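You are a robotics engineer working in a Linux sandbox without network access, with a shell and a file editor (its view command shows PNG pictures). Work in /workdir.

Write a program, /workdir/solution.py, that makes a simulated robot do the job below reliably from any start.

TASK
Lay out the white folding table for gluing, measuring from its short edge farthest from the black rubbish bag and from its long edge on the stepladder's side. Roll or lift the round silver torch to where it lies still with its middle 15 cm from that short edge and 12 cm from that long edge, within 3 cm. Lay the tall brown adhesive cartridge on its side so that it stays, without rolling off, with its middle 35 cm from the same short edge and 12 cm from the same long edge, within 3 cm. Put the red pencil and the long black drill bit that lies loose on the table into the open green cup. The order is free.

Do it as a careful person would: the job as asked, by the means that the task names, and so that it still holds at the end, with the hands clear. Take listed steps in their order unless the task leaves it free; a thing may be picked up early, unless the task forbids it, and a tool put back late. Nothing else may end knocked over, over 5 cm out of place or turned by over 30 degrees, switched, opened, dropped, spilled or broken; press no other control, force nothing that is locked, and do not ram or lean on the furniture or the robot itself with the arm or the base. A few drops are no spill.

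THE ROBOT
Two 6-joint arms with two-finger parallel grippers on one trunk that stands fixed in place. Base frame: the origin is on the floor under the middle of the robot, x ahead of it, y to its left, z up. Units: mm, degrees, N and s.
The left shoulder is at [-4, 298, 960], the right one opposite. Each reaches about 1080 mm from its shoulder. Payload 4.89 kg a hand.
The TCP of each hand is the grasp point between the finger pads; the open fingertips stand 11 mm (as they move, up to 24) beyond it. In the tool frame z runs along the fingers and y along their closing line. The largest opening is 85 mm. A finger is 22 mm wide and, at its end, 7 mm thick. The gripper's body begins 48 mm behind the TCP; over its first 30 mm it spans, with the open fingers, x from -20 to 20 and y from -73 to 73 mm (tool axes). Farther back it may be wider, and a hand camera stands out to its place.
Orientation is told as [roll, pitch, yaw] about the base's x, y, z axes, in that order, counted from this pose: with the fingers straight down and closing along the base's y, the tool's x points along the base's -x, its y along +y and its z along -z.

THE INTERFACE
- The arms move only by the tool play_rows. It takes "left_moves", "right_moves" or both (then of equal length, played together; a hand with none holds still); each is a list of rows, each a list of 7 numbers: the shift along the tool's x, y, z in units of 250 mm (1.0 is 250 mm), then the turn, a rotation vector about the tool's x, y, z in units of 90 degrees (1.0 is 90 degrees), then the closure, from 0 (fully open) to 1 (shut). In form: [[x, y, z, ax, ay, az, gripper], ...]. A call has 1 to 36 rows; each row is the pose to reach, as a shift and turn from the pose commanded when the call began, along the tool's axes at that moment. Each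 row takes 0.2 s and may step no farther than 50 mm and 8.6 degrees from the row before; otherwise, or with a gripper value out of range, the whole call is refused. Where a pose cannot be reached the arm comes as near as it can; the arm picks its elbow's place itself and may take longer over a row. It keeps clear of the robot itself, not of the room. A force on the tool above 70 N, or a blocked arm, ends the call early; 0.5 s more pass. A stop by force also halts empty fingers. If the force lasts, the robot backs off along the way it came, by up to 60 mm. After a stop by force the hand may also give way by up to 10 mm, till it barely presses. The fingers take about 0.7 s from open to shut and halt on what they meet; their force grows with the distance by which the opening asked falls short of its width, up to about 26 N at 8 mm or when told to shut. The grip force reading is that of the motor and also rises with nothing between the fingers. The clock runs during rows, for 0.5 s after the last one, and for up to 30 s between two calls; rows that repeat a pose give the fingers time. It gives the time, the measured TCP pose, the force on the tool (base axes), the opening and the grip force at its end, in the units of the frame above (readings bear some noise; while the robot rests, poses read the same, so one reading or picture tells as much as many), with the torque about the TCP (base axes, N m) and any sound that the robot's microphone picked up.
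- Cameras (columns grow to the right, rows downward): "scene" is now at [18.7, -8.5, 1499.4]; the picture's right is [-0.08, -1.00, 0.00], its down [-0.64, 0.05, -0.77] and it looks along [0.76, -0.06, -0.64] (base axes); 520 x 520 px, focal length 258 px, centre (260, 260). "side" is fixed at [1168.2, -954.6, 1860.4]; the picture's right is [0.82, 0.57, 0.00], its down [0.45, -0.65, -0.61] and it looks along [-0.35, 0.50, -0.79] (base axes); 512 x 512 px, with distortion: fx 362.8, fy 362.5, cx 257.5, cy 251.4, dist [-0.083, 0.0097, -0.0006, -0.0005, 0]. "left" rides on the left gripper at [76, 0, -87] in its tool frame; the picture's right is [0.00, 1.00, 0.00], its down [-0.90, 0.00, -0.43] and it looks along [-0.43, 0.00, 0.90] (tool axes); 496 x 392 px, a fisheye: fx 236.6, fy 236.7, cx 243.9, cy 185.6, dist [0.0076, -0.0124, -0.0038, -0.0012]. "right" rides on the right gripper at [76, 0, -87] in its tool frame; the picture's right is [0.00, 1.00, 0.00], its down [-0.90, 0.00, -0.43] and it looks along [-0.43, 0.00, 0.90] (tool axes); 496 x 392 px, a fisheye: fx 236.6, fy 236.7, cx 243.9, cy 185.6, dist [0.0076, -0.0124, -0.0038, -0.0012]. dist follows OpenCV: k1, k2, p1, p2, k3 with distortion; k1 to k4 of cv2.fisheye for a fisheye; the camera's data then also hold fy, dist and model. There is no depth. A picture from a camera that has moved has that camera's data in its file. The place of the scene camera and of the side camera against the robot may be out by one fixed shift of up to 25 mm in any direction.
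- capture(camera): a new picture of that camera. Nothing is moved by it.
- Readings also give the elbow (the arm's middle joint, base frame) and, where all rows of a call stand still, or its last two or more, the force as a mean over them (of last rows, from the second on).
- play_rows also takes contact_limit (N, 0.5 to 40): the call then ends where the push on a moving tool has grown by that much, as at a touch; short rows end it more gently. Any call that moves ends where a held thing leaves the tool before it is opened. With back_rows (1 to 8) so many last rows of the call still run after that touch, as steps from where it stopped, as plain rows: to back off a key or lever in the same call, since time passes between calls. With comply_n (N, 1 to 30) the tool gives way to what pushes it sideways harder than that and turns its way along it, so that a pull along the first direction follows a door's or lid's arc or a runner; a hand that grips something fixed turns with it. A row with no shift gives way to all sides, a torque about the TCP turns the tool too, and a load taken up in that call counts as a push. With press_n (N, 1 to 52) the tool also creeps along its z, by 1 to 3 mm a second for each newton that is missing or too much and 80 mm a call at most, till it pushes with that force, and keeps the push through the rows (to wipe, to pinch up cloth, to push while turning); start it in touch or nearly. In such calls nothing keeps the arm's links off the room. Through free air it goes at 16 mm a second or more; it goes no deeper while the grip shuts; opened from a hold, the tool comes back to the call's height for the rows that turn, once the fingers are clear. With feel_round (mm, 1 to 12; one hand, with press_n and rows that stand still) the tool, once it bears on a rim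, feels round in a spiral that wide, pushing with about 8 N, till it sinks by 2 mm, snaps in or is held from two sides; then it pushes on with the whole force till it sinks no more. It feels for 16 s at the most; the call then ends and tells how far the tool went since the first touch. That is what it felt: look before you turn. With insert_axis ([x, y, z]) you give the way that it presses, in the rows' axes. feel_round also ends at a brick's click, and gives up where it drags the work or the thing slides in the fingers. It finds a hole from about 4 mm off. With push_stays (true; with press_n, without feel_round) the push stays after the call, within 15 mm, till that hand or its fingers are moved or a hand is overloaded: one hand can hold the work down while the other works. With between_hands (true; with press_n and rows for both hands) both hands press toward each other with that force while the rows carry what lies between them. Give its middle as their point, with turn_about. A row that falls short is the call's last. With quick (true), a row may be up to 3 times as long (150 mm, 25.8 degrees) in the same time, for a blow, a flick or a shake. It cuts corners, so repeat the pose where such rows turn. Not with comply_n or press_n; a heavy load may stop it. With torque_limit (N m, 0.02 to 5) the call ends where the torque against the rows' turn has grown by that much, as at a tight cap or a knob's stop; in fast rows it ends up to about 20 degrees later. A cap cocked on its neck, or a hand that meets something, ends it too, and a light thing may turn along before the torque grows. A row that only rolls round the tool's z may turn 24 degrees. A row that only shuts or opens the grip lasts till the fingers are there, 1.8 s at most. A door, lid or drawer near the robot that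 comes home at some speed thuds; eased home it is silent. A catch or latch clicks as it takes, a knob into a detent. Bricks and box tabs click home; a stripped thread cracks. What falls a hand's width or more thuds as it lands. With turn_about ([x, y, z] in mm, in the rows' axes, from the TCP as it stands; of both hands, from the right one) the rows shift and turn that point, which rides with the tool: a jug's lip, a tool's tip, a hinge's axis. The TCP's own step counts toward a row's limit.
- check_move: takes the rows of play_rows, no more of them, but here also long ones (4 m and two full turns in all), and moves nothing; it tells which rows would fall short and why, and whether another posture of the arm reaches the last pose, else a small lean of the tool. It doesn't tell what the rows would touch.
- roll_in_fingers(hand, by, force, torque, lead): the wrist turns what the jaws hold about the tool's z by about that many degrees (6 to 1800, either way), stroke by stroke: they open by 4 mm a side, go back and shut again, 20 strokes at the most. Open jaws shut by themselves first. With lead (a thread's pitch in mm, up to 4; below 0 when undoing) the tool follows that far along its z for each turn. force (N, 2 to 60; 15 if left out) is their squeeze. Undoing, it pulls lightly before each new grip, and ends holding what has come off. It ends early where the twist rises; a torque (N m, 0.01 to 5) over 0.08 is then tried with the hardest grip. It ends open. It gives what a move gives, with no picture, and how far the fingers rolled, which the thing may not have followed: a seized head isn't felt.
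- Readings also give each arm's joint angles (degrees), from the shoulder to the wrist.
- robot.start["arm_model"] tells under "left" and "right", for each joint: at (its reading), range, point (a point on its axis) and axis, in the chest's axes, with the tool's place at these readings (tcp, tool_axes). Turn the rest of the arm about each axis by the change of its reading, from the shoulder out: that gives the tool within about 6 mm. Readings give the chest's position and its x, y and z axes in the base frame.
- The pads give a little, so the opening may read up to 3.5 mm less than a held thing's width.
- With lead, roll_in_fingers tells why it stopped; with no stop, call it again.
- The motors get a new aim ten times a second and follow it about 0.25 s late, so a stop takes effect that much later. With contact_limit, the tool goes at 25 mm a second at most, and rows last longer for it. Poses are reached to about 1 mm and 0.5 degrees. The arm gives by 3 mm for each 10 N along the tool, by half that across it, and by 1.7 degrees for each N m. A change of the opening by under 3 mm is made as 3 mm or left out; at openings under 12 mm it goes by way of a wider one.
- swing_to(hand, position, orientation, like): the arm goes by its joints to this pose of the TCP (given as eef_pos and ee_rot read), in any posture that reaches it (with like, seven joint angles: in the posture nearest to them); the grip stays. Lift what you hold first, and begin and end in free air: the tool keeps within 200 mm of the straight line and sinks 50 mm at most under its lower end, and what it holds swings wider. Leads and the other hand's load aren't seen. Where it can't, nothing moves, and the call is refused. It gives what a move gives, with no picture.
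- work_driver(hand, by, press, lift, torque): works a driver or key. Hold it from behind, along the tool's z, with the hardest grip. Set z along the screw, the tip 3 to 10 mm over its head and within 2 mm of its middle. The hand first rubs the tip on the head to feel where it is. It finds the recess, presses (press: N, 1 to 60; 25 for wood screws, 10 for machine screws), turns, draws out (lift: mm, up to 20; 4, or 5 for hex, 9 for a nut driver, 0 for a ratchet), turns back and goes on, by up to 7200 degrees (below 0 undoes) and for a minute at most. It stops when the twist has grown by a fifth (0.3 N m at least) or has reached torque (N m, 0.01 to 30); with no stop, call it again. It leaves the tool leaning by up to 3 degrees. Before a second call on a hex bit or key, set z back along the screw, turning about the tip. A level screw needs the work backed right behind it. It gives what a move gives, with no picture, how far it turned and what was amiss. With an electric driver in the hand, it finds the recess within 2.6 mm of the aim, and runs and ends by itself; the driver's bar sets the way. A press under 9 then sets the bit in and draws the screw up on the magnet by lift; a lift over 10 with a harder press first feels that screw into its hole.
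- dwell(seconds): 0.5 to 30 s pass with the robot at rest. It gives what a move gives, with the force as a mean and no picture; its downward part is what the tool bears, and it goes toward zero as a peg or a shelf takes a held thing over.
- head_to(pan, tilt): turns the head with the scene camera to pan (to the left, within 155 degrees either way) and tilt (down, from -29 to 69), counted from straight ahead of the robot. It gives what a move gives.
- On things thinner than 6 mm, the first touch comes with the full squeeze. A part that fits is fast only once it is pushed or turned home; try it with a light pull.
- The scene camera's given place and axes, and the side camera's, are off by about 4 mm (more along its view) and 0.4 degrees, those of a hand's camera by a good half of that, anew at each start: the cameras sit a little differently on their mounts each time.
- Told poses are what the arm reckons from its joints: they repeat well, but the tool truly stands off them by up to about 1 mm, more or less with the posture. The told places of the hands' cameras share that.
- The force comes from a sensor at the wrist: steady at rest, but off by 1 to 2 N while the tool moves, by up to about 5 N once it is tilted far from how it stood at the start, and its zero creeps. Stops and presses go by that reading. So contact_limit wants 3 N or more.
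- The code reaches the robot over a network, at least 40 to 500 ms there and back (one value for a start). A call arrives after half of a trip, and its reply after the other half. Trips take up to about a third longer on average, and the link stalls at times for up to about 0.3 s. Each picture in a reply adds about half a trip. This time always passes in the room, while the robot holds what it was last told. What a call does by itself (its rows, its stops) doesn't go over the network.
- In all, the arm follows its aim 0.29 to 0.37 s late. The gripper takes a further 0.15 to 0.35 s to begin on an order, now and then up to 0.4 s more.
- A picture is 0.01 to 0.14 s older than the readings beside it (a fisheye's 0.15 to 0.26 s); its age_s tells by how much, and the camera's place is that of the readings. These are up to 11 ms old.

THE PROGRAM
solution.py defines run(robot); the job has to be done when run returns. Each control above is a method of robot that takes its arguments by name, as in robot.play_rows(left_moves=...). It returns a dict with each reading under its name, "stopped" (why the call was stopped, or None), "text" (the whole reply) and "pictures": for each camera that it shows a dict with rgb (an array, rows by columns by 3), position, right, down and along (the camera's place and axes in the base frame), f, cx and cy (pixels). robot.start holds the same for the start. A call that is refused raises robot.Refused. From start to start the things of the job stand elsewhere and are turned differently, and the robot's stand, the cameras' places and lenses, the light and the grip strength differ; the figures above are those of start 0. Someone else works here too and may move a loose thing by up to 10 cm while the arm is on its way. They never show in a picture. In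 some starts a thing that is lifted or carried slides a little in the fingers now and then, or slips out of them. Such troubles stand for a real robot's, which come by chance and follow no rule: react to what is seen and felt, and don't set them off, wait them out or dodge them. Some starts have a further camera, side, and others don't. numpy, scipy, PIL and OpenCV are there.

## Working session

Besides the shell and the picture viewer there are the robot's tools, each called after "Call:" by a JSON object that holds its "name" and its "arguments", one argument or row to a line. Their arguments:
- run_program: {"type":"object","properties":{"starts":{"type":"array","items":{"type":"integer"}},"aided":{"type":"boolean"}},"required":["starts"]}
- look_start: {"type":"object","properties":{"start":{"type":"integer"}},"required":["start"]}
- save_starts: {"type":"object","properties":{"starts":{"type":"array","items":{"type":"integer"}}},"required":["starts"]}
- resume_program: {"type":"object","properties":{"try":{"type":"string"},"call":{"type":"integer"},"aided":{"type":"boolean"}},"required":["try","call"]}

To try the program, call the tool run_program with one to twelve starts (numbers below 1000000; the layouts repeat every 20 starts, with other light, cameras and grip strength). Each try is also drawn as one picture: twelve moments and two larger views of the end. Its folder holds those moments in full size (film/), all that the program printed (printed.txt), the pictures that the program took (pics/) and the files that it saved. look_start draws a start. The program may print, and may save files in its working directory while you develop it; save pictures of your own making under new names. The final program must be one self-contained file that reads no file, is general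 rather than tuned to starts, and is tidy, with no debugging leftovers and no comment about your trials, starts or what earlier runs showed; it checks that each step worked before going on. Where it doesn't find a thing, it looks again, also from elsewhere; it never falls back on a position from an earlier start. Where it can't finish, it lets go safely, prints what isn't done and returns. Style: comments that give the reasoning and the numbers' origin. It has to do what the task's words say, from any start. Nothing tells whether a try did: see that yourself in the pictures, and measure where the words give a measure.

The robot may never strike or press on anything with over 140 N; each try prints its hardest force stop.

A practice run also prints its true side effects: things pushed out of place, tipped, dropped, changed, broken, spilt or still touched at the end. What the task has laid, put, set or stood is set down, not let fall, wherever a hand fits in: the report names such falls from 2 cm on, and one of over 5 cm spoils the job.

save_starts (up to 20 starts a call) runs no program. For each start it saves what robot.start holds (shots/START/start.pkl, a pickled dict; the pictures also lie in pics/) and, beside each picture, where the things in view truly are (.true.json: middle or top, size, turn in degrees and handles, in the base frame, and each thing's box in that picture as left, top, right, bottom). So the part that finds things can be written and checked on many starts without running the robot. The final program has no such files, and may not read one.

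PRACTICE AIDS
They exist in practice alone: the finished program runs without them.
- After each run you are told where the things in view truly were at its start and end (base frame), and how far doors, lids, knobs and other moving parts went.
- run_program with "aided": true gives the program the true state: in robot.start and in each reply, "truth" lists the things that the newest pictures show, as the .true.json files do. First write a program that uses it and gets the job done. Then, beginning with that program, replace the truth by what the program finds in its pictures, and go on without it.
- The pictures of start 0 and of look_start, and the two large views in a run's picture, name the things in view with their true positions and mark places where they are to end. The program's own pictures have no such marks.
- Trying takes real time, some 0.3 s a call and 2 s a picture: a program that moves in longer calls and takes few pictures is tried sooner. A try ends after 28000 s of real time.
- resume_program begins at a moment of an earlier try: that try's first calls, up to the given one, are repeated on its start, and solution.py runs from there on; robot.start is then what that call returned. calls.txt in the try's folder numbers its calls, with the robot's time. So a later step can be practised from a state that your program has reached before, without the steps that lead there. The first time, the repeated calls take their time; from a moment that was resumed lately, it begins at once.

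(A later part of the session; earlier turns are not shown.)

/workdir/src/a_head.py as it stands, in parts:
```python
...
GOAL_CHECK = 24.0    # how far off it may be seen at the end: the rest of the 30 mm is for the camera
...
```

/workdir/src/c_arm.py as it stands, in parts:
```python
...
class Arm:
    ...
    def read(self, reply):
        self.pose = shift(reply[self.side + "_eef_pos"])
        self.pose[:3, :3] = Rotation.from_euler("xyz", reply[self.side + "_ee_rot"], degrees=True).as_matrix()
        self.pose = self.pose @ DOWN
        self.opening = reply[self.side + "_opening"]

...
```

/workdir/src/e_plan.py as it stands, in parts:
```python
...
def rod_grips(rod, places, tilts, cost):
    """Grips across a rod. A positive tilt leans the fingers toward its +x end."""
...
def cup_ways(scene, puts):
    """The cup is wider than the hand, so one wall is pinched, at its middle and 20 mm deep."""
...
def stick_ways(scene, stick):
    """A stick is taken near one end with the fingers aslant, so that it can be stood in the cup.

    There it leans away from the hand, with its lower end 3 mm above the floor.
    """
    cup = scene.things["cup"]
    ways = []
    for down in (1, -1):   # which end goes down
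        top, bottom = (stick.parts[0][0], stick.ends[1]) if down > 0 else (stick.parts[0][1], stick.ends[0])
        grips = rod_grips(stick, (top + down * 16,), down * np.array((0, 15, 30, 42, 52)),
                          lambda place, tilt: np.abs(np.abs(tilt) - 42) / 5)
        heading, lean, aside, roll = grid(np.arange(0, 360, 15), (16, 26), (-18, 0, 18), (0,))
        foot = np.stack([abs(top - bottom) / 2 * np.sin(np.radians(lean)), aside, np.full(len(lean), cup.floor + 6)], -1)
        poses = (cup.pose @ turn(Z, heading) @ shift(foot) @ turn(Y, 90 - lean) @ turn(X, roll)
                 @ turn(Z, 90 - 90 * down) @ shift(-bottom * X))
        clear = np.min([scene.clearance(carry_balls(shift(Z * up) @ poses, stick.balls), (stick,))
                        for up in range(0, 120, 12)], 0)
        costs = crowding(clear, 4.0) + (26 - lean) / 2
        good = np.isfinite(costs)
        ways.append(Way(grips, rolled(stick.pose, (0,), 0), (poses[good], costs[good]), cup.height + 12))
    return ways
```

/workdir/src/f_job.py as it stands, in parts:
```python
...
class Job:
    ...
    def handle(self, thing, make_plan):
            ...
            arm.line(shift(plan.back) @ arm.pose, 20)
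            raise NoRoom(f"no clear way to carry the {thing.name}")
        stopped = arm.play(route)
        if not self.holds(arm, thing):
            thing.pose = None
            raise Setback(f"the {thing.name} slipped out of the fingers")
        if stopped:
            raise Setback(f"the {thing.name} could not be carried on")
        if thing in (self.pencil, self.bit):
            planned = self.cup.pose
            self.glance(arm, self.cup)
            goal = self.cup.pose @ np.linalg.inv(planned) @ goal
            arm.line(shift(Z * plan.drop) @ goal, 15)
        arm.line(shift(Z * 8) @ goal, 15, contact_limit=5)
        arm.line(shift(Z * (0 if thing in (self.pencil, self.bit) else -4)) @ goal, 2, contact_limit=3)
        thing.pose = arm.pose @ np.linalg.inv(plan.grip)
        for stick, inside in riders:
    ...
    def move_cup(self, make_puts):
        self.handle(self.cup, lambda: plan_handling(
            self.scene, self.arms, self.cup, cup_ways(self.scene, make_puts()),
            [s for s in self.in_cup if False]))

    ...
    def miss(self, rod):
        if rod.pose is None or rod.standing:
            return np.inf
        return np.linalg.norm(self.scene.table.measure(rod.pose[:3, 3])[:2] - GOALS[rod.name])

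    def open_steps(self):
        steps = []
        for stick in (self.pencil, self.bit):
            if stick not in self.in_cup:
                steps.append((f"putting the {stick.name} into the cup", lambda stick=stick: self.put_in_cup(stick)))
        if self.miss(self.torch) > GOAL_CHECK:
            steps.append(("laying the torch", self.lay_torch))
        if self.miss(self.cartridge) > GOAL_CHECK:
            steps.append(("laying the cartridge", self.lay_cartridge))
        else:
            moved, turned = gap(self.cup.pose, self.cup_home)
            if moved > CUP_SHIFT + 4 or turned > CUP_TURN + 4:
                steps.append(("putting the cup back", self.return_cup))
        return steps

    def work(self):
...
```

```bash
cd /workdir; python - <<'E'
import re
s=open('src/e_plan.py').read()
s=s.replace("""        grips = rod_grips(stick, (top + down * 16,), down * np.array((0, 15, 30, 42, 52)),
                          lambda place, tilt: np.abs(np.abs(tilt) - 42) / 5)
""","""        # The fingers need 85 mm of it below them to stay about level with the rim.
        places = top + down * np.arange(16, abs(top - bottom) - 85, 14)
        grips = rod_grips(stick, places, down * np.array((0, 15, 30, 42, 52)),
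                          lambda place, tilt: np.abs(np.abs(tilt) - 42) / 5 + np.abs(place - places[0]) / 8)
""")
open('src/e_plan.py','w').write(s)
s=open('src/f_job.py').read()
a=s.index("        for stick in (self.pencil, self.bit):\n            if stick not in self.in_cup:")
b=s.index("        if self.miss(self.torch) > GOAL_CHECK:")
blk=s[a:b]; s=s[:a]+s[b:]
s=s.replace("        return steps\n",blk.replace("(self.pencil, self.bit)","(self.bit, self.pencil)")+"        return steps\n")
s=s.replace(""", cup_ways(self.scene, make_puts()),
            [s for s in self.in_cup if False]))""",""", cup_ways(self.scene, make_puts())))""")
open('src/f_job.py','w').write(s)
E
cat > b.sh <<'E'
#!/bin/sh
cd /workdir; cat src/a_head.py src/b_things.py src/c_arm.py src/e_plan.py src/f_job.py src/z_aided.py > solution.py
E
chmod +x b.sh; ./b.sh; (python fake.py 0 1 2 3 4 5 6 7 8 9 | grep -v "^   #" > /tmp/f0.txt &) ; python fake.py 10 11 12 13 14 15 16 17 18 19 | grep -v "^   #" > /tmp/f1.txt; sleep 20; cat /tmp/f0.txt /tmp/f1.txt | cut -c1-200
```

```text
===== 0
laying the torch
  plan torch left cost 1 grip [-18.  -0.  11.] [ 0.  0. -1.] cam -0.0 toolz [ 0.  0. -1.] put [120. 150.  19.] [1. 0. 0.] toolz [ 0.  0. -1.] 0.2s
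laying the cartridge
  plan cartridge left cost 73 grip [-31.  -0.   8.] [-0.42  0.   -0.91] cam 0.42 toolz [-0.   -0.91 -0.42] put [116. 362.  24.] [ 0.94 -0.34  0.  ] toolz [-0.4   0.14 -0.91] 1.1s
  plan cartridge None
  plan cup right cost 25 grip [ 51.  -0. 114.] [-0.07  0.   -1.  ] cam -0.0 toolz [ 0.06  0.03 -1.  ] put [148. 486.   0.] [-0.91 -0.41  0.  ] toolz [ 0.06  0.03 -1.  ] 0.3s
  plan cartridge left cost 80 grip [-31.  -0.   8.] [-0.42  0.   -0.91] cam 0.42 toolz [-0.   -0.91 -0.42] put [108. 358.  24.] [ 0.94 -0.34  0.  ] toolz [-0.4   0.14 -0.91] 2.6s
putting the bit into the cup
  plan bit right cost 11 grip [-52.  -0.  23.] [ 0.67  0.   -0.74] cam 0.67 toolz [ 0.05 -0.67 -0.74] put [148. 486.  64.] [-0.16 -0.41 -0.9 ] toolz [ 0.13  0.35 -0.93] 2.2s
putting the pencil into the cup
  plan pencil left cost 12 grip [-59.  -0.  24.] [ 0.5   0.   -0.87] cam 0.5 toolz [ 0.5   0.03 -0.87] put [147. 488.  95.] [ 0.1   0.26 -0.96] toolz [-0.25 -0.65 -0.72] 2.0s
not done: []
cpu 16 sim 189
===== 1
laying the torch
  plan torch left cost 0 grip [-18.  -0.  11.] [ 0.  0. -1.] cam -0.0 toolz [ 0.  0. -1.] put [120. 150.  19.] [1. 0. 0.] toolz [ 0.  0. -1.] 0.2s
laying the cartridge
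  plan cartridge left cost 78 grip [-11.  -0.   8.] [-0.42  0.   -0.91] cam 0.42 toolz [-0.   -0.91 -0.42] put [116. 358.  24.] [ 0.87 -0.5   0.  ] toolz [-0.25  0.41 -0.88] 1.7s
  plan cartridge left cost 123 grip [24. -0.  8.] [-0.42  0.   -0.91] cam -0.42 toolz [-0.   -0.91 -0.42] put [116. 354.  24.] [-0.94  0.34  0.  ] toolz [ 0.4  -0.14 -0.91] 2.9s
  plan cartridge left cost 123 grip [24. -0.  8.] [-0.42  0.   -0.91] cam -0.42 toolz [-0.   -0.91 -0.42] put [116. 354.  24.] [-0.94  0.34  0.  ] toolz [ 0.4  -0.14 -0.91] 3.0s
putting the bit into the cup
  plan bit right cost 14 grip [57.  0. 21.] [-0.79  0.   -0.62] cam 0.79 toolz [ 0.1  -0.78 -0.62] put [135. 463.  64.] [0.3  0.32 0.9 ] toolz [ 0.14  0.15 -0.98] 2.1s
putting the pencil into the cup
  plan pencil None
no clear way to handle the pencil
not done: ['putting the pencil into the cup']
cpu 32 sim 124
===== 2
laying the torch
  plan torch left cost 0 grip [-18.  -0.  11.] [ 0.  0. -1.] cam -0.0 toolz [ 0.  0. -1.] put [120. 150.  19.] [1. 0. 0.] toolz [ 0.  0. -1.] 0.3s
laying the cartridge
  plan cartridge left cost 36 grip [-31.  -0.   8.] [-0.42  0.   -0.91] cam 0.42 toolz [-0.16 -0.89 -0.42] put [108. 358.  24.] [ 0.77 -0.64  0.  ] toolz [-0.32  0.27 -0.91] 1.5s
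  plan cartridge right cost 78 grip [24.  0.  8.] [-0.42  0.   -0.91] cam 0.42 toolz [ 0.58 -0.69 -0.42] put [108. 358.  24.] [-0.77  0.64  0.  ] toolz [ 0.32 -0.27 -0.91] 3.8s
  plan cartridge right cost 78 grip [24.  0.  8.] [-0.42  0.   -0.91] cam 0.42 toolz [ 0.58 -0.69 -0.42] put [108. 358.  24.] [-0.77  0.64  0.  ] toolz [ 0.32 -0.27 -0.91] 3.7s
putting the bit into the cup
  plan bit right cost 9 grip [-52.  -0.  23.] [ 0.67  0.   -0.74] cam 0.67 toolz [ 0.32  0.59 -0.74] put [ 52. 460.  64.] [-0.34  0.28 -0.9 ] toolz [ 0.29 -0.24 -0.93] 2.9s
putting the pencil into the cup
  plan pencil right cost 72 grip [-28.  -0.  22.] [-0.  0. -1.] cam -0.0 toolz [-0.  0. -1.] put [ 54. 457.  89.] [-0.28 -0.34 -0.9 ] toolz [ 0.58  0.69 -0.44] 2.7s
not done: []
cpu 26 sim 170
===== 3
laying the torch
  plan torch left cost 0 grip [-18.  -0.  11.] [ 0.  0. -1.] cam -0.0 toolz [ 0.  0. -1.] put [120. 150.  19.] [1. 0. 0.] toolz [ 0.  0. -1.] 0.2s
laying the cartridge
  plan cartridge right cost 112 grip [-30.  -0.   7.] [-0.57  0.   -0.82] cam 0.57 toolz [ 0.41 -0.71 -0.57] put [116. 362.  24.] [ 0.98 -0.17  0.  ] toolz [-0.56  0.1  -0.82] 1.6s
  plan cartridge None
  plan cup right cost 67 grip [ -0. -51. 114.] [ 0.    0.07 -1.  ] cam -0.0 toolz [-0.   -0.07 -1.  ] put [173. 500.   0.] [-1.  0.  0.] toolz [-0.   -0.07 -1.  ] 0.9s
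  plan cartridge left cost 115 grip [-31.  -0.   8.] [-0.42  0.   -0.91] cam 0.42 toolz [-0.16 -0.89 -0.42] put [112. 358.  24.] [ 0.98 -0.17  0.  ] toolz [-0.42  0.07 -0.91] 3.4s
putting the cup back
  plan cup left cost 21 grip [ -0. -51. 114.] [-0.    0.07 -1.  ] cam -0.0 toolz [ 0.   -0.07 -1.  ] put [137. 444.   0.] [-0.98  0.17  0.  ] toolz [-0.01 -0.07 -1.  ] 2.1s
putting the bit into the cup
  plan bit right cost 8 grip [52.  0. 23.] [-0.67  0.   -0.74] cam 0.67 toolz [ 0.13 -0.66 -0.74] put [137. 444.  64.] [-0.25  0.36  0.9 ] toolz [-0.21  0.31 -0.93] 2.7s
putting the pencil into the cup
  plan pencil right cost 39 grip [-69.  -0.  21.] [ 0.79  0.   -0.62] cam 0.79 toolz [ 0.74 -0.27 -0.62] put [136. 442.  95.] [ 0.16 -0.23 -0.96] toolz [-0.21  0.31 -0.93] 2.7s
not done: []
cpu 27 sim 208
===== 4
laying the torch
  plan torch left cost 1 grip [-18.  -0.  11.] [ 0.  0. -1.] cam -0.0 toolz [ 0.  0. -1.] put [120. 150.  19.] [1. 0. 0.] toolz [ 0.  0. -1.] 0.2s
laying the cartridge
  plan cartridge right cost 196 grip [-31.  -0.   8.] [-0.42  0.   -0.91] cam 0.42 toolz [ 0.91  0.   -0.42] put [120. 354.  24.] [-0.34  0.94  0.  ] toolz [ 0.36 -0.32 -0.88] 2.0s
  plan cartridge None
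  plan cup None
no clear way to handle the cup
putting the bit into the cup
  plan bit right cost 11 grip [-52.  -0.  23.] [ 0.67  0.   -0.74] cam 0.67 toolz [ 0.05 -0.67 -0.74] put [ 59. 370.  64.] [ 0.32 -0.3  -0.9 ] toolz [-0.27  0.26 -0.93] 2.3s
laying the cartridge
  plan cartridge right cost 196 grip [-31.  -0.   8.] [-0.42  0.   -0.91] cam 0.42 toolz [ 0.91  0.   -0.42] put [120. 354.  24.] [-0.34  0.94  0.  ] toolz [ 0.36 -0.32 -0.88] 2.1s
  plan cartridge None
  plan cup None
no clear way to handle the cup
putting the pencil into the cup
  plan pencil left cost 35 grip [65.  0. 23.] [-0.67  0.   -0.74] cam 0.67 toolz [ 0.67  0.05 -0.74] put [ 59. 370.  80.] [-0.19 -0.2   0.96] toolz [-0.37 -0.38 -0.85] 2.7s
laying the cartridge
  plan cartridge right cost 196 grip [-31.  -0.   8.] [-0.42  0.   -0.91] cam 0.42 toolz [ 0.91  0.   -0.42] put [120. 354.  24.] [-0.34  0.94  0.  ] toolz [ 0.36 -0.32 -0.88] 1.8s
  plan cartridge None
  plan cup None
no clear way to handle the cup
not done: ['laying the cartridge']
cpu 18 sim 137
===== 5
laying the torch
  plan torch left cost 1 grip [-18.  -0.  11.] [ 0.  0. -1.] cam -0.0 toolz [ 0.  0. -1.] put [120. 150.  19.] [1. 0. 0.] toolz [ 0.  0. -1.] 0.2s
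laying the cartridge
  plan cartridge left cost 60 grip [-31.  -0.   8.] [-0.42  0.   -0.91] cam 0.42 toolz [ 0.16 -0.89 -0.42] put [116. 362.  24.] [ 0.91 -0.42  0.  ] toolz [-0.38  0.18 -0.91] 1.2s
  plan cartridge None
  plan cup right cost 41 grip [-51.   0. 114.] [ 0.07  0.   -1.  ] cam -0.0 toolz [ 0.    0.07 -1.  ] put [ 95. 507.   0.] [0.07 1.   0.  ] toolz [ 0.    0.07 -1.  ] 0.5s
  plan cartridge left cost 60 grip [-31.  -0.   8.] [-0.42  0.   -0.91] cam 0.42 toolz [ 0.16 -0.89 -0.42] put [116. 362.  24.] [ 0.91 -0.42  0.  ] toolz [-0.38  0.18 -0.91] 1.8s
putting the cup back
  plan cup right cost 10 grip [ -0. -51. 114.] [ 0.    0.07 -1.  ] cam -0.0 toolz [-0.07  0.   -1.  ] put [ 83. 447.   0.] [0.07 1.   0.  ] toolz [-0.07  0.   -1.  ] 1.8s
putting the bit into the cup
  plan bit right cost 11 grip [-52.  -0.  23.] [ 0.67  0.   -0.74] cam 0.67 toolz [ 0.05 -0.67 -0.74] put [ 83. 447.  64.] [ 0.29 -0.33 -0.9 ] toolz [-0.25  0.28 -0.93] 2.2s
putting the pencil into the cup
  plan pencil right cost 17 grip [-65.  -0.  23.] [ 0.67  0.   -0.74] cam -0.67 toolz [ 0.67  0.04 -0.74] put [ 84. 449.  95.] [-0.18  0.21 -0.96] toolz [ 0.35 -0.4  -0.85] 2.7s
not done: []
cpu 19 sim 208
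===== 6
laying the torch
  plan torch left cost 1 grip [-18.  -0.  11.] [ 0.  0. -1.] cam -0.0 toolz [ 0.  0. -1.] put [120. 150.  19.] [1. 0. 0.] toolz [ 0.  0. -1.] 0.3s
laying the cartridge
  plan cartridge left cost 129 grip [-31.  -0.   8.] [-0.42  0.   -0.91] cam 0.42 toolz [-0.   -0.91 -0.42] put [112. 350.  24.] [ 0.71 -0.71  0.  ] toolz [-0.13  0.46 -0.88] 1.6s
  plan cartridge None
  plan cup right cost 86 grip [ 51.  -0. 114.] [-0.07 -0.   -1.  ] cam -0.0 toolz [ 0.07  0.02 -1.  ] put [ 72. 484.   0.] [-1.    0.02  0.  ] toolz [ 0.07 -0.   -1.  ] 0.9s
  plan cartridge left cost 134 grip [-31.  -0.   8.] [-0.42  0.   -0.91] cam 0.42 toolz [-0.   -0.91 -0.42] put [112. 350.  24.] [ 0.77 -0.64  0.  ] toolz [-0.32  0.27 -0.91] 2.3s
putting the cup back
  plan cup right cost 30 grip [ -0. -51. 114.] [ 0.    0.07 -1.  ] cam -0.0 toolz [-0.   -0.07 -1.  ] put [ 56. 424.   0.] [-1.   -0.07  0.  ] toolz [ 0.   -0.07 -1.  ] 2.3s
putting the bit into the cup
  plan bit right cost 11 grip [-52.  -0.  23.] [ 0.67  0.   -0.74] cam 0.67 toolz [ 0.05 -0.67 -0.74] put [ 56. 424.  64.] [-0.29 -0.33 -0.9 ] toolz [ 0.25  0.28 -0.93] 2.4s
putting the pencil into the cup
  plan pencil left cost 22 grip [-42.  -0.  22.] [-0.  0. -1.] cam -0.0 toolz [-0.  0. -1.] put [ 55. 426.  95.] [ 0.18  0.21 -0.96] toolz [-0.63 -0.73 -0.28] 1.6s
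not done: []
cpu 20 sim 218
===== 7
laying the torch
  plan torch left cost 0 grip [-18.  -0.  11.] [ 0.  0. -1.] cam -0.0 toolz [ 0.  0. -1.] put [120. 150.  19.] [1. 0. 0.] toolz [ 0.  0. -1.] 0.2s
laying the cartridge
  plan cartridge left cost 91 grip [-31.  -0.   8.] [-0.42  0.   -0.91] cam 0.42 toolz [-0.   -0.91 -0.42] put [104. 350.  24.] [0. 1. 0.] toolz [-0.   -0.42 -0.91] 2.8s
  plan cartridge None
  plan cup None
no clear way to handle the cup
putting the bit into the cup
  plan bit right cost 11 grip [-52.  -0.  23.] [ 0.67  0.   -0.74] cam 0.67 toolz [ 0.05 -0.67 -0.74] put [165. 420.  64.] [-0.08 -0.43 -0.9 ] toolz [ 0.07  0.37 -0.93] 2.4s
laying the cartridge
  plan cartridge left cost 91 grip [-31.  -0.   8.] [-0.42  0.   -0.91] cam 0.42 toolz [-0.   -0.91 -0.42] put [104. 350.  24.] [0. 1. 0.] toolz [-0.   -0.42 -0.91] 2.8s
  plan cartridge None
  plan cup None
no clear way to handle the cup
putting the pencil into the cup
  plan pencil left cost 11 grip [-65.  -0.  23.] [ 0.67  0.   -0.74] cam 0.67 toolz [ 0.63 -0.23 -0.74] put [165. 422.  95.] [ 0.05  0.27 -0.96] toolz [-0.09 -0.52 -0.85] 2.5s
laying the cartridge
  plan cartridge left cost 91 grip [-31.  -0.   8.] [-0.42  0.   -0.91] cam 0.42 toolz [-0.   -0.91 -0.42] put [104. 350.  24.] [0. 1. 0.] toolz [-0.   -0.42 -0.91] 2.8s
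  plan cartridge None
  plan cup left cost 98 grip [ -0. -51. 114.] [-0.    0.07 -1.  ] cam -0.0 toolz [ 0.04 -0.06 -1.  ] put [173. 548.   0.] [-0.82 -0.57  0.  ] toolz [ 0.04 -0.06 -1.  ] 3.0s
  plan cartridge left cost 97 grip [-31.  -0.   8.] [-0.42  0.   -0.91] cam 0.42 toolz [-0.   -0.91 -0.42] put [104. 350.  24.] [0. 1. 0.] toolz [-0.   -0.42 -0.91] 3.6s
putting the cup back
  plan cup left cost 32 grip [-51.  -2. 114.] [ 0.06  0.42 -0.9 ] cam 0.42 toolz [ 0.19 -0.38 -0.9 ] put [197. 420.   0.] [-0.82 -0.57  0.  ] toolz [ 0.19 -0.38 -0.9 ] 3.6s
not done: []
cpu 39 sim 222
===== 8
laying the torch
  plan torch left cost 1 grip [-18.  -0.  11.] [ 0.  0. -1.] cam -0.0 toolz [ 0.  0. -1.] put [120. 150.  19.] [1. 0. 0.] toolz [ 0.  0. -1.] 0.2s
laying the cartridge
  plan cartridge left cost 41 grip [-31.  -0.   8.] [-0.42  0.   -0.91] cam 0.42 toolz [-0.   -0.91 -0.42] put [112. 362.  24.] [ 0.87 -0.5   0.  ] toolz [-0.37  0.21 -0.91] 1.3s
  plan cartridge left cost 125 grip [24. -0.  8.] [-0.42  0.   -0.91] cam -0.42 toolz [-0.   -0.91 -0.42] put [112. 350.  24.] [-0.82  0.57  0.  ] toolz [ 0.21 -0.43 -0.88] 3.1s
  plan cup right cost 53 grip [-51.   0. 114.] [ 0.07 -0.   -1.  ] cam -0.0 toolz [-0.01  0.07 -1.  ] put [154. 494.   0.] [0.07 1.   0.  ] toolz [ 0.    0.07 -1.  ] 0.9s
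  plan cartridge left cost 42 grip [-31.  -0.   8.] [-0.42  0.   -0.91] cam 0.42 toolz [-0.   -0.91 -0.42] put [112. 362.  24.] [ 0.87 -0.5   0.  ] toolz [-0.37  0.21 -0.91] 2.9s
putting the cup back
  plan cup right cost 1 grip [-51.   0. 114.] [ 0.07 -0.   -1.  ] cam -0.0 toolz [ 0.    0.07 -1.  ] put [ 70. 450.   0.] [-0.19  0.98  0.  ] toolz [-0.01  0.07 -1.  ] 2.8s
putting the bit into the cup
  plan bit right cost 11 grip [-52.  -0.  23.] [ 0.67  0.   -0.74] cam 0.67 toolz [ 0.05 -0.67 -0.74] put [ 70. 450.  64.] [-0.25 -0.36 -0.9 ] toolz [ 0.21  0.31 -0.93] 2.3s
putting the pencil into the cup
  plan pencil left cost 89 grip [-28.  -0.  22.] [-0.  0. -1.] cam -0.0 toolz [-0.  0. -1.] put [ 68. 453.  89.] [ 0.25  0.36 -0.9 ] toolz [-0.5  -0.75 -0.44] 1.9s
not done: []
cpu 28 sim 208
===== 9
laying the torch
  plan torch left cost 1 grip [-18.  -0.  11.] [ 0.  0. -1.] cam -0.0 toolz [ 0.  0. -1.] put [120. 150.  19.] [1. 0. 0.] toolz [ 0.  0. -1.] 0.2s
laying the cartridge
  plan cartridge left cost 72 grip [-31.  -0.   8.] [-0.42  0.   -0.91] cam 0.42 toolz [ 0.91  0.   -0.42] put [116. 362.  24.] [ 0.91 -0.42  0.  ] toolz [-0.38  0.18 -0.91] 1.2s
  plan cartridge None
  plan cup None
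no clear way to handle the cup
putting the bit into the cup
  plan bit right cost 11 grip [-52.  -0.  23.] [ 0.67  0.   -0.74] cam 0.67 toolz [ 0.05 -0.67 -0.74] put [138. 440.  64.] [-0.05 -0.44 -0.9 ] toolz [ 0.04  0.37 -0.93] 2.3s
laying the cartridge
  plan cartridge left cost 72 grip [-31.  -0.   8.] [-0.42  0.   -0.91] cam 0.42 toolz [ 0.91  0.   -0.42] put [116. 362.  24.] [ 0.91 -0.42  0.  ] toolz [-0.38  0.18 -0.91] 1.0s
  plan cartridge None
  plan cup None
no clear way to handle the cup
putting the pencil into the cup
  plan pencil right cost 10 grip [-65.  -0.  23.] [ 0.67  0.   -0.74] cam 0.67 toolz [ 0.63 -0.23 -0.74] put [138. 438.  95.] [-0.03 -0.27 -0.96] toolz [ 0.06  0.53 -0.85] 2.4s
laying the cartridge
  plan cartridge left cost 72 grip [-31.  -0.   8.] [-0.42  0.   -0.91] cam 0.42 toolz [ 0.91  0.   -0.42] put [116. 362.  24.] [ 0.91 -0.42  0.  ] toolz [-0.38  0.18 -0.91] 1.0s
  plan cartridge None
  plan cup None
no clear way to handle the cup
not done: ['laying the cartridge']
cpu 17 sim 129
===== 10
laying the torch
  plan torch left cost 0 grip [-18.  -0.  11.] [ 0.  0. -1.] cam -0.0 toolz [ 0.  0. -1.] put [120. 150.  19.] [1. 0. 0.] toolz [ 0.  0. -1.] 0.2s
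laying the cartridge
  plan cartridge left cost 72 grip [-31.  -0.   8.] [-0.42  0.   -0.91] cam 0.42 toolz [-0.16 -0.89 -0.42] put [116. 362.  24.] [ 0.91 -0.42  0.  ] toolz [-0.38  0.18 -0.91] 1.7s
  plan cartridge None
  plan cup left cost 45 grip [ -0. -51. 114.] [ 0.    0.07 -1.  ] cam -0.0 toolz [-0.07  0.01 -1.  ] put [ 61. 498.   0.] [0.21 0.98 0.  ] toolz [-0.07  0.01 -1.  ] 0.3s
  plan cartridge left cost 72 grip [-31.  -0.   8.] [-0.42  0.   -0.91] cam 0.42 toolz [-0.16 -0.89 -0.42] put [116. 362.  24.] [ 0.91 -0.42  0.  ] toolz [-0.38  0.18 -0.91] 1.9s
putting the cup back
  plan cup right cost 18 grip [ -0. -51. 114.] [ 0.    0.07 -1.  ] cam -0.0 toolz [-0.07  0.01 -1.  ] put [ 93. 442.   0.] [0.37 0.93 0.  ] toolz [-0.06  0.03 -1.  ] 1.2s
putting the bit into the cup
  plan bit right cost 11 grip [-52.  -0.  23.] [ 0.67  0.   -0.74] cam 0.67 toolz [ 0.05 -0.67 -0.74] put [ 93. 442.  64.] [ 0.17 -0.4  -0.9 ] toolz [-0.15  0.34 -0.93] 2.2s
putting the pencil into the cup
  plan pencil left cost 13 grip [-37.  -0.  23.] [ 0.67  0.   -0.74] cam 0.67 toolz [ 0.52  0.42 -0.74] put [ 94. 444.  95.] [-0.11  0.25 -0.96] toolz [ 0.21 -0.49 -0.85] 2.6s
not done: []
cpu 19 sim 197
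===== 11
laying the torch
  plan torch left cost 1 grip [-18.  -0.  11.] [ 0.  0. -1.] cam -0.0 toolz [ 0.  0. -1.] put [120. 150.  19.] [1. 0. 0.] toolz [ 0.  0. -1.] 0.3s
laying the cartridge
  plan cartridge left cost 65 grip [-31.  -0.   8.] [-0.42  0.   -0.91] cam 0.42 toolz [ 0.16 -0.89 -0.42] put [116. 362.  24.] [ 0.91 -0.42  0.  ] toolz [-0.38  0.18 -0.91] 0.9s
  plan cartridge None
  plan cup right cost 29 grip [ 51.  -0. 114.] [-0.07  0.   -1.  ] cam -0.0 toolz [ 0.03  0.06 -1.  ] put [159. 481.   0.] [-0.39 -0.92  0.  ] toolz [ 0.03  0.06 -1.  ] 0.3s
  plan cartridge left cost 80 grip [-31.  -0.   8.] [-0.42  0.   -0.91] cam 0.42 toolz [ 0.16 -0.89 -0.42] put [112. 358.  24.] [ 0.94 -0.34  0.  ] toolz [-0.4   0.14 -0.91] 2.4s
putting the bit into the cup
  plan bit right cost 63 grip [52.  0. 23.] [-0.67  0.   -0.74] cam 0.67 toolz [ 0.06 -0.67 -0.74] put [159. 481.  64.] [-0.16  0.41  0.9 ] toolz [-0.14  0.35 -0.93] 2.0s
putting the pencil into the cup
  plan pencil right cost 50 grip [-69.  -0.  21.] [ 0.79  0.   -0.62] cam 0.79 toolz [ 0.74 -0.27 -0.62] put [158. 479.  95.] [ 0.1  -0.26 -0.96] toolz [-0.14  0.35 -0.93] 1.7s
not done: []
cpu 16 sim 183
===== 12
laying the torch
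  plan torch left cost 1 grip [-18.  -0.  11.] [ 0.  0. -1.] cam -0.0 toolz [ 0.  0. -1.] put [120. 150.  19.] [1. 0. 0.] toolz [ 0.  0. -1.] 0.1s
laying the cartridge
  plan cartridge left cost 37 grip [-31.  -0.   8.] [-0.42  0.   -0.91] cam 0.42 toolz [-0.   -0.91 -0.42] put [112. 362.  24.] [ 0.87 -0.5   0.  ] toolz [-0.37  0.21 -0.91] 1.3s
  plan cartridge left cost 105 grip [24. -0.  8.] [-0.42  0.   -0.91] cam -0.42 toolz [-0.   -0.91 -0.42] put [112. 354.  24.] [-0.77  0.64  0.  ] toolz [ 0.17 -0.45 -0.88] 3.1s
  plan cartridge left cost 105 grip [24. -0.  8.] [-0.42  0.   -0.91] cam -0.42 toolz [-0.   -0.91 -0.42] put [112. 354.  24.] [-0.77  0.64  0.  ] toolz [ 0.17 -0.45 -0.88] 3.4s
putting the bit into the cup
  plan bit right cost 48 grip [47.  0. 24.] [-0.5   0.   -0.87] cam 0.5 toolz [-0.06 -0.5  -0.87] put [ 64. 446.  64.] [-0.21  0.38  0.9 ] toolz [-0.27  0.49 -0.83] 2.4s
putting the pencil into the cup
  plan pencil right cost 52 grip [-42.  -0.  22.] [-0.  0. -1.] cam -0.0 toolz [ 0.  0. -1.] put [ 66. 445.  95.] [-0.24 -0.13 -0.96] toolz [ 0.84  0.47 -0.28] 3.0s
not done: []
cpu 23 sim 152
===== 13
laying the torch
  plan torch left cost 1 grip [-18.  -0.  11.] [ 0.  0. -1.] cam -0.0 toolz [ 0.  0. -1.] put [120. 150.  19.] [1. 0. 0.] toolz [ 0.  0. -1.] 0.2s
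laying the cartridge
  plan cartridge left cost 68 grip [-31.  -0.   8.] [-0.42  0.   -0.91] cam 0.42 toolz [-0.   -0.91 -0.42] put [120. 362.  24.] [ 0.94 -0.34  0.  ] toolz [-0.4   0.14 -0.91] 1.3s
  plan cartridge None
  plan cup right cost 85 grip [ 51.  -0. 114.] [-0.07 -0.   -1.  ] cam -0.0 toolz [ 0.07 -0.01 -1.  ] put [205. 552.   0.] [-0.92  0.39  0.  ] toolz [ 0.06 -0.03 -1.  ] 2.7s
  plan cartridge right cost 79 grip [-10.  -0.   7.] [-0.57  0.   -0.82] cam -0.57 toolz [ 0.77 -0.28 -0.57] put [112. 362.  24.] [ 0.97 -0.26  0.  ] toolz [-0.5   0.35 -0.79] 1.7s
putting the cup back
  plan cup right cost 5 grip [ 51.  -0. 114.] [-0.07 -0.   -1.  ] cam -0.0 toolz [ 0.06 -0.03 -1.  ] put [129. 456.   0.] [-0.99  0.14  0.  ] toolz [ 0.07 -0.01 -1.  ] 2.8s
putting the bit into the cup
  plan bit right cost 19 grip [-57.  -0.  21.] [ 0.79  0.   -0.62] cam 0.79 toolz [ 0.07 -0.79 -0.62] put [129. 456.  64.] [-0.35 -0.26 -0.9 ] toolz [ 0.17  0.13 -0.98] 2.3s
putting the pencil into the cup
  plan pencil left cost 13 grip [-65.  -0.  23.] [ 0.67  0.   -0.74] cam 0.67 toolz [ 0.67  0.02 -0.74] put [130. 458.  95.] [-0.17  0.22 -0.96] toolz [ 0.32 -0.42 -0.85] 3.1s
not done: []
cpu 30 sim 213
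===== 14
laying the torch
  plan torch left cost 1 grip [-18.  -0.  11.] [ 0.  0. -1.] cam -0.0 toolz [ 0.  0. -1.] put [120. 150.  19.] [1. 0. 0.] toolz [ 0.  0. -1.] 0.2s
laying the cartridge
  plan cartridge left cost 66 grip [-31.  -0.   8.] [-0.42  0.   -0.91] cam 0.42 toolz [-0.   -0.91 -0.42] put [116. 362.  24.] [ 0.94 -0.34  0.  ] toolz [-0.4   0.14 -0.91] 1.5s
  plan cartridge None
  plan cup left cost 69 grip [ -0. -51. 114.] [-0.    0.07 -1.  ] cam -0.0 toolz [ 0.   -0.07 -1.  ] put [197. 489.   0.] [-0.95 -0.33  0.  ] toolz [ 0.02 -0.06 -1.  ] 1.8s
  plan cartridge left cost 68 grip [-31.  -0.   8.] [-0.42  0.   -0.91] cam 0.42 toolz [-0.16 -0.89 -0.42] put [120. 362.  24.] [ 0.94 -0.34  0.  ] toolz [-0.4   0.14 -0.91] 3.1s
putting the cup back
  plan cup left cost 8 grip [ -0. -51. 114.] [-0.    0.07 -1.  ] cam -0.0 toolz [ 0.02 -0.06 -1.  ] put [121. 461.   0.] [-1.   -0.07  0.  ] toolz [ 0.   -0.07 -1.  ] 2.8s
putting the bit into the cup
  plan bit right cost 65 grip [-57.  -0.  21.] [ 0.79  0.   -0.62] cam 0.79 toolz [ 0.79 -0.05 -0.62] put [121. 461.  64.] [-0.33  0.29 -0.9 ] toolz [ 0.16 -0.14 -0.98] 3.5s
putting the pencil into the cup
  plan pencil left cost 11 grip [-65.  -0.  23.] [ 0.67  0.   -0.74] cam -0.67 toolz [ 0.67  0.06 -0.74] put [120. 463.  95.] [ 0.18  0.21 -0.96] toolz [-0.35 -0.4  -0.85] 2.6s
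not done: []
cpu 32 sim 206
===== 15
laying the torch
  plan torch left cost 1 grip [-18.  -0.  11.] [ 0.  0. -1.] cam -0.0 toolz [ 0.  0. -1.] put [120. 150.  19.] [1. 0. 0.] toolz [ 0.  0. -1.] 0.2s
laying the cartridge
  plan cartridge left cost 69 grip [-31.  -0.   8.] [-0.42  0.   -0.91] cam 0.42 toolz [ 0.16 -0.89 -0.42] put [116. 362.  24.] [ 0.91 -0.42  0.  ] toolz [-0.38  0.18 -0.91] 1.2s
  plan cartridge None
  plan cup right cost 48 grip [-51.   0. 114.] [ 0.07  0.   -1.  ] cam -0.0 toolz [ 0.02 -0.06 -1.  ] put [177. 497.   0.] [ 0.31 -0.95  0.  ] toolz [ 0.02 -0.06 -1.  ] 0.7s
  plan cartridge left cost 69 grip [-31.  -0.   8.] [-0.42  0.   -0.91] cam 0.42 toolz [ 0.16 -0.89 -0.42] put [116. 362.  24.] [ 0.91 -0.42  0.  ] toolz [-0.38  0.18 -0.91] 3.0s
putting the cup back
  plan cup right cost 16 grip [ -0. -51. 114.] [ 0.    0.07 -1.  ] cam -0.0 toolz [ 0.06  0.02 -1.  ] put [101. 461.   0.] [ 0.31 -0.95  0.  ] toolz [ 0.06  0.02 -1.  ] 2.7s
putting the bit into the cup
  plan bit right cost 11 grip [-52.  -0.  23.] [ 0.67  0.   -0.74] cam 0.67 toolz [ 0.05 -0.67 -0.74] put [101. 461.  64.] [ 0.39 -0.2  -0.9 ] toolz [-0.33  0.17 -0.93] 1.7s
putting the pencil into the cup
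  plan pencil right cost 131 grip [42.  0. 22.] [ 0.  0. -1.] cam -0.0 toolz [ 0. -0. -1.] put [101. 461.  75.] [ 0.39 -0.2   0.9 ] toolz [ 0.8  -0.41 -0.44] 2.2s
not done: []
cpu 24 sim 200
===== 16
laying the torch
  plan torch left cost 1 grip [-18.  -0.  11.] [ 0.  0. -1.] cam -0.0 toolz [ 0.  0. -1.] put [120. 150.  19.] [1. 0. 0.] toolz [ 0.  0. -1.] 0.2s
laying the cartridge
  plan cartridge left cost 37 grip [-31.  -0.   8.] [-0.42  0.   -0.91] cam 0.42 toolz [-0.   -0.91 -0.42] put [112. 362.  24.] [ 0.87 -0.5   0.  ] toolz [-0.37  0.21 -0.91] 1.5s
  plan cartridge left cost 89 grip [24. -0.  8.] [-0.42  0.   -0.91] cam -0.42 toolz [-0.   -0.91 -0.42] put [112. 354.  24.] [-0.87  0.5   0.  ] toolz [ 0.37 -0.21 -0.91] 2.6s
  plan cartridge left cost 89 grip [24. -0.  8.] [-0.42  0.   -0.91] cam -0.42 toolz [-0.   -0.91 -0.42] put [112. 354.  24.] [-0.87  0.5   0.  ] toolz [ 0.37 -0.21 -0.91] 2.4s
putting the bit into the cup
  plan bit right cost 8 grip [-52.  -0.  23.] [ 0.67  0.   -0.74] cam 0.67 toolz [-0.07  0.67 -0.74] put [111. 464.  64.] [-0.41 -0.16 -0.9 ] toolz [ 0.35  0.13 -0.93] 3.6s
putting the pencil into the cup
  plan pencil right cost 133 grip [42.  0. 22.] [ 0.  0. -1.] cam -0.0 toolz [ 0. -0. -1.] put [111. 464.  75.] [0.41 0.16 0.9 ] toolz [ 0.84  0.32 -0.44] 2.3s
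not done: []
cpu 24 sim 157
===== 17
laying the torch
  plan torch left cost 0 grip [-18.  -0.  11.] [ 0.  0. -1.] cam -0.0 toolz [ 0.  0. -1.] put [120. 150.  19.] [1. 0. 0.] toolz [ 0.  0. -1.] 0.2s
laying the cartridge
  plan cartridge left cost 36 grip [-31.  -0.   8.] [-0.42  0.   -0.91] cam -0.42 toolz [-0.   -0.91 -0.42] put [108. 358.  24.] [ 0.77 -0.64  0.  ] toolz [-0.32  0.27 -0.91] 1.4s
  plan cartridge left cost 53 grip [-31.  -0.   8.] [-0.42  0.   -0.91] cam -0.42 toolz [-0.   -0.91 -0.42] put [108. 354.  24.] [ 0.64 -0.77  0.  ] toolz [-0.27  0.32 -0.91] 2.1s
  plan cartridge left cost 53 grip [-31.  -0.   8.] [-0.42  0.   -0.91] cam -0.42 toolz [-0.   -0.91 -0.42] put [108. 354.  24.] [ 0.64 -0.77  0.  ] toolz [-0.27  0.32 -0.91] 2.3s
putting the bit into the cup
  plan bit right cost 11 grip [-52.  -0.  23.] [ 0.67  0.   -0.74] cam 0.67 toolz [ 0.05 -0.67 -0.74] put [ 52. 475.  64.] [-0.29 -0.33 -0.9 ] toolz [ 0.25  0.28 -0.93] 2.4s
putting the pencil into the cup
  plan pencil left cost 107 grip [-28.  -0.  22.] [-0.  0. -1.] cam -0.0 toolz [-0.  0. -1.] put [ 50. 478.  89.] [ 0.29  0.33 -0.9 ] toolz [-0.6  -0.67 -0.44] 1.7s
not done: []
cpu 18 sim 165
===== 18
laying the torch
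  plan torch left cost 1 grip [-18.  -0.  11.] [ 0.  0. -1.] cam -0.0 toolz [ 0.  0. -1.] put [120. 150.  19.] [1. 0. 0.] toolz [ 0.  0. -1.] 0.2s
laying the cartridge
  plan cartridge left cost 36 grip [-31.  -0.   8.] [-0.42  0.   -0.91] cam 0.42 toolz [-0.   -0.91 -0.42] put [108. 358.  24.] [ 0.77 -0.64  0.  ] toolz [-0.32  0.27 -0.91] 1.5s
  plan cartridge right cost 75 grip [25.  0.  7.] [-0.57  0.   -0.82] cam 0.57 toolz [ 0.53 -0.63 -0.57] put [108. 358.  24.] [-0.82  0.57  0.  ] toolz [ 0.47 -0.33 -0.82] 2.8s
  plan cartridge right cost 75 grip [25.  0.  7.] [-0.57  0.   -0.82] cam 0.57 toolz [ 0.53 -0.63 -0.57] put [108. 358.  24.] [-0.82  0.57  0.  ] toolz [ 0.47 -0.33 -0.82] 2.7s
putting the bit into the cup
  plan bit right cost 11 grip [-52.  -0.  23.] [ 0.67  0.   -0.74] cam 0.67 toolz [ 0.05 -0.67 -0.74] put [ 47. 460.  64.] [-0.3  -0.32 -0.9 ] toolz [ 0.26  0.27 -0.93] 2.3s
putting the pencil into the cup
  plan pencil left cost 61 grip [-28.  -0.  22.] [-0.  0. -1.] cam -0.0 toolz [-0.  0. -1.] put [ 45. 462.  89.] [ 0.3   0.32 -0.9 ] toolz [-0.62 -0.65 -0.44] 1.6s
not done: []
cpu 18 sim 170
===== 19
laying the torch
  plan torch left cost 1 grip [-18.  -0.  11.] [ 0.  0. -1.] cam -0.0 toolz [ 0.  0. -1.] put [120. 150.  19.] [1. 0. 0.] toolz [ 0.  0. -1.] 0.2s
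laying the cartridge
  plan cartridge left cost 37 grip [-31.  -0.   8.] [-0.42  0.   -0.91] cam -0.42 toolz [-0.16 -0.89 -0.42] put [112. 362.  24.] [ 0.87 -0.5   0.  ] toolz [-0.37  0.21 -0.91] 1.3s
  plan cartridge left cost 68 grip [-31.  -0.   8.] [-0.42  0.   -0.91] cam -0.42 toolz [-0.16 -0.89 -0.42] put [108. 358.  24.] [ 0.87 -0.5   0.  ] toolz [-0.48  0.01 -0.88] 3.3s
  plan cartridge left cost 68 grip [-31.  -0.   8.] [-0.42  0.   -0.91] cam -0.42 toolz [-0.16 -0.89 -0.42] put [108. 358.  24.] [ 0.87 -0.5   0.  ] toolz [-0.48  0.01 -0.88] 3.7s
putting the bit into the cup
  plan bit right cost 27 grip [-57.  -0.  21.] [ 0.79  0.   -0.62] cam 0.79 toolz [ 0.19  0.76 -0.62] put [102. 473.  64.] [-0.36 -0.25 -0.9 ] toolz [ 0.17  0.12 -0.98] 3.3s
putting the pencil into the cup
  plan pencil right cost 17 grip [-69.  -0.  21.] [ 0.79  0.   -0.62] cam 0.79 toolz [ 0.77 -0.18 -0.62] put [101. 471.  95.] [ 0.16 -0.23 -0.96] toolz [-0.21  0.31 -0.93] 2.3s
not done: []
cpu 27 sim 168
```

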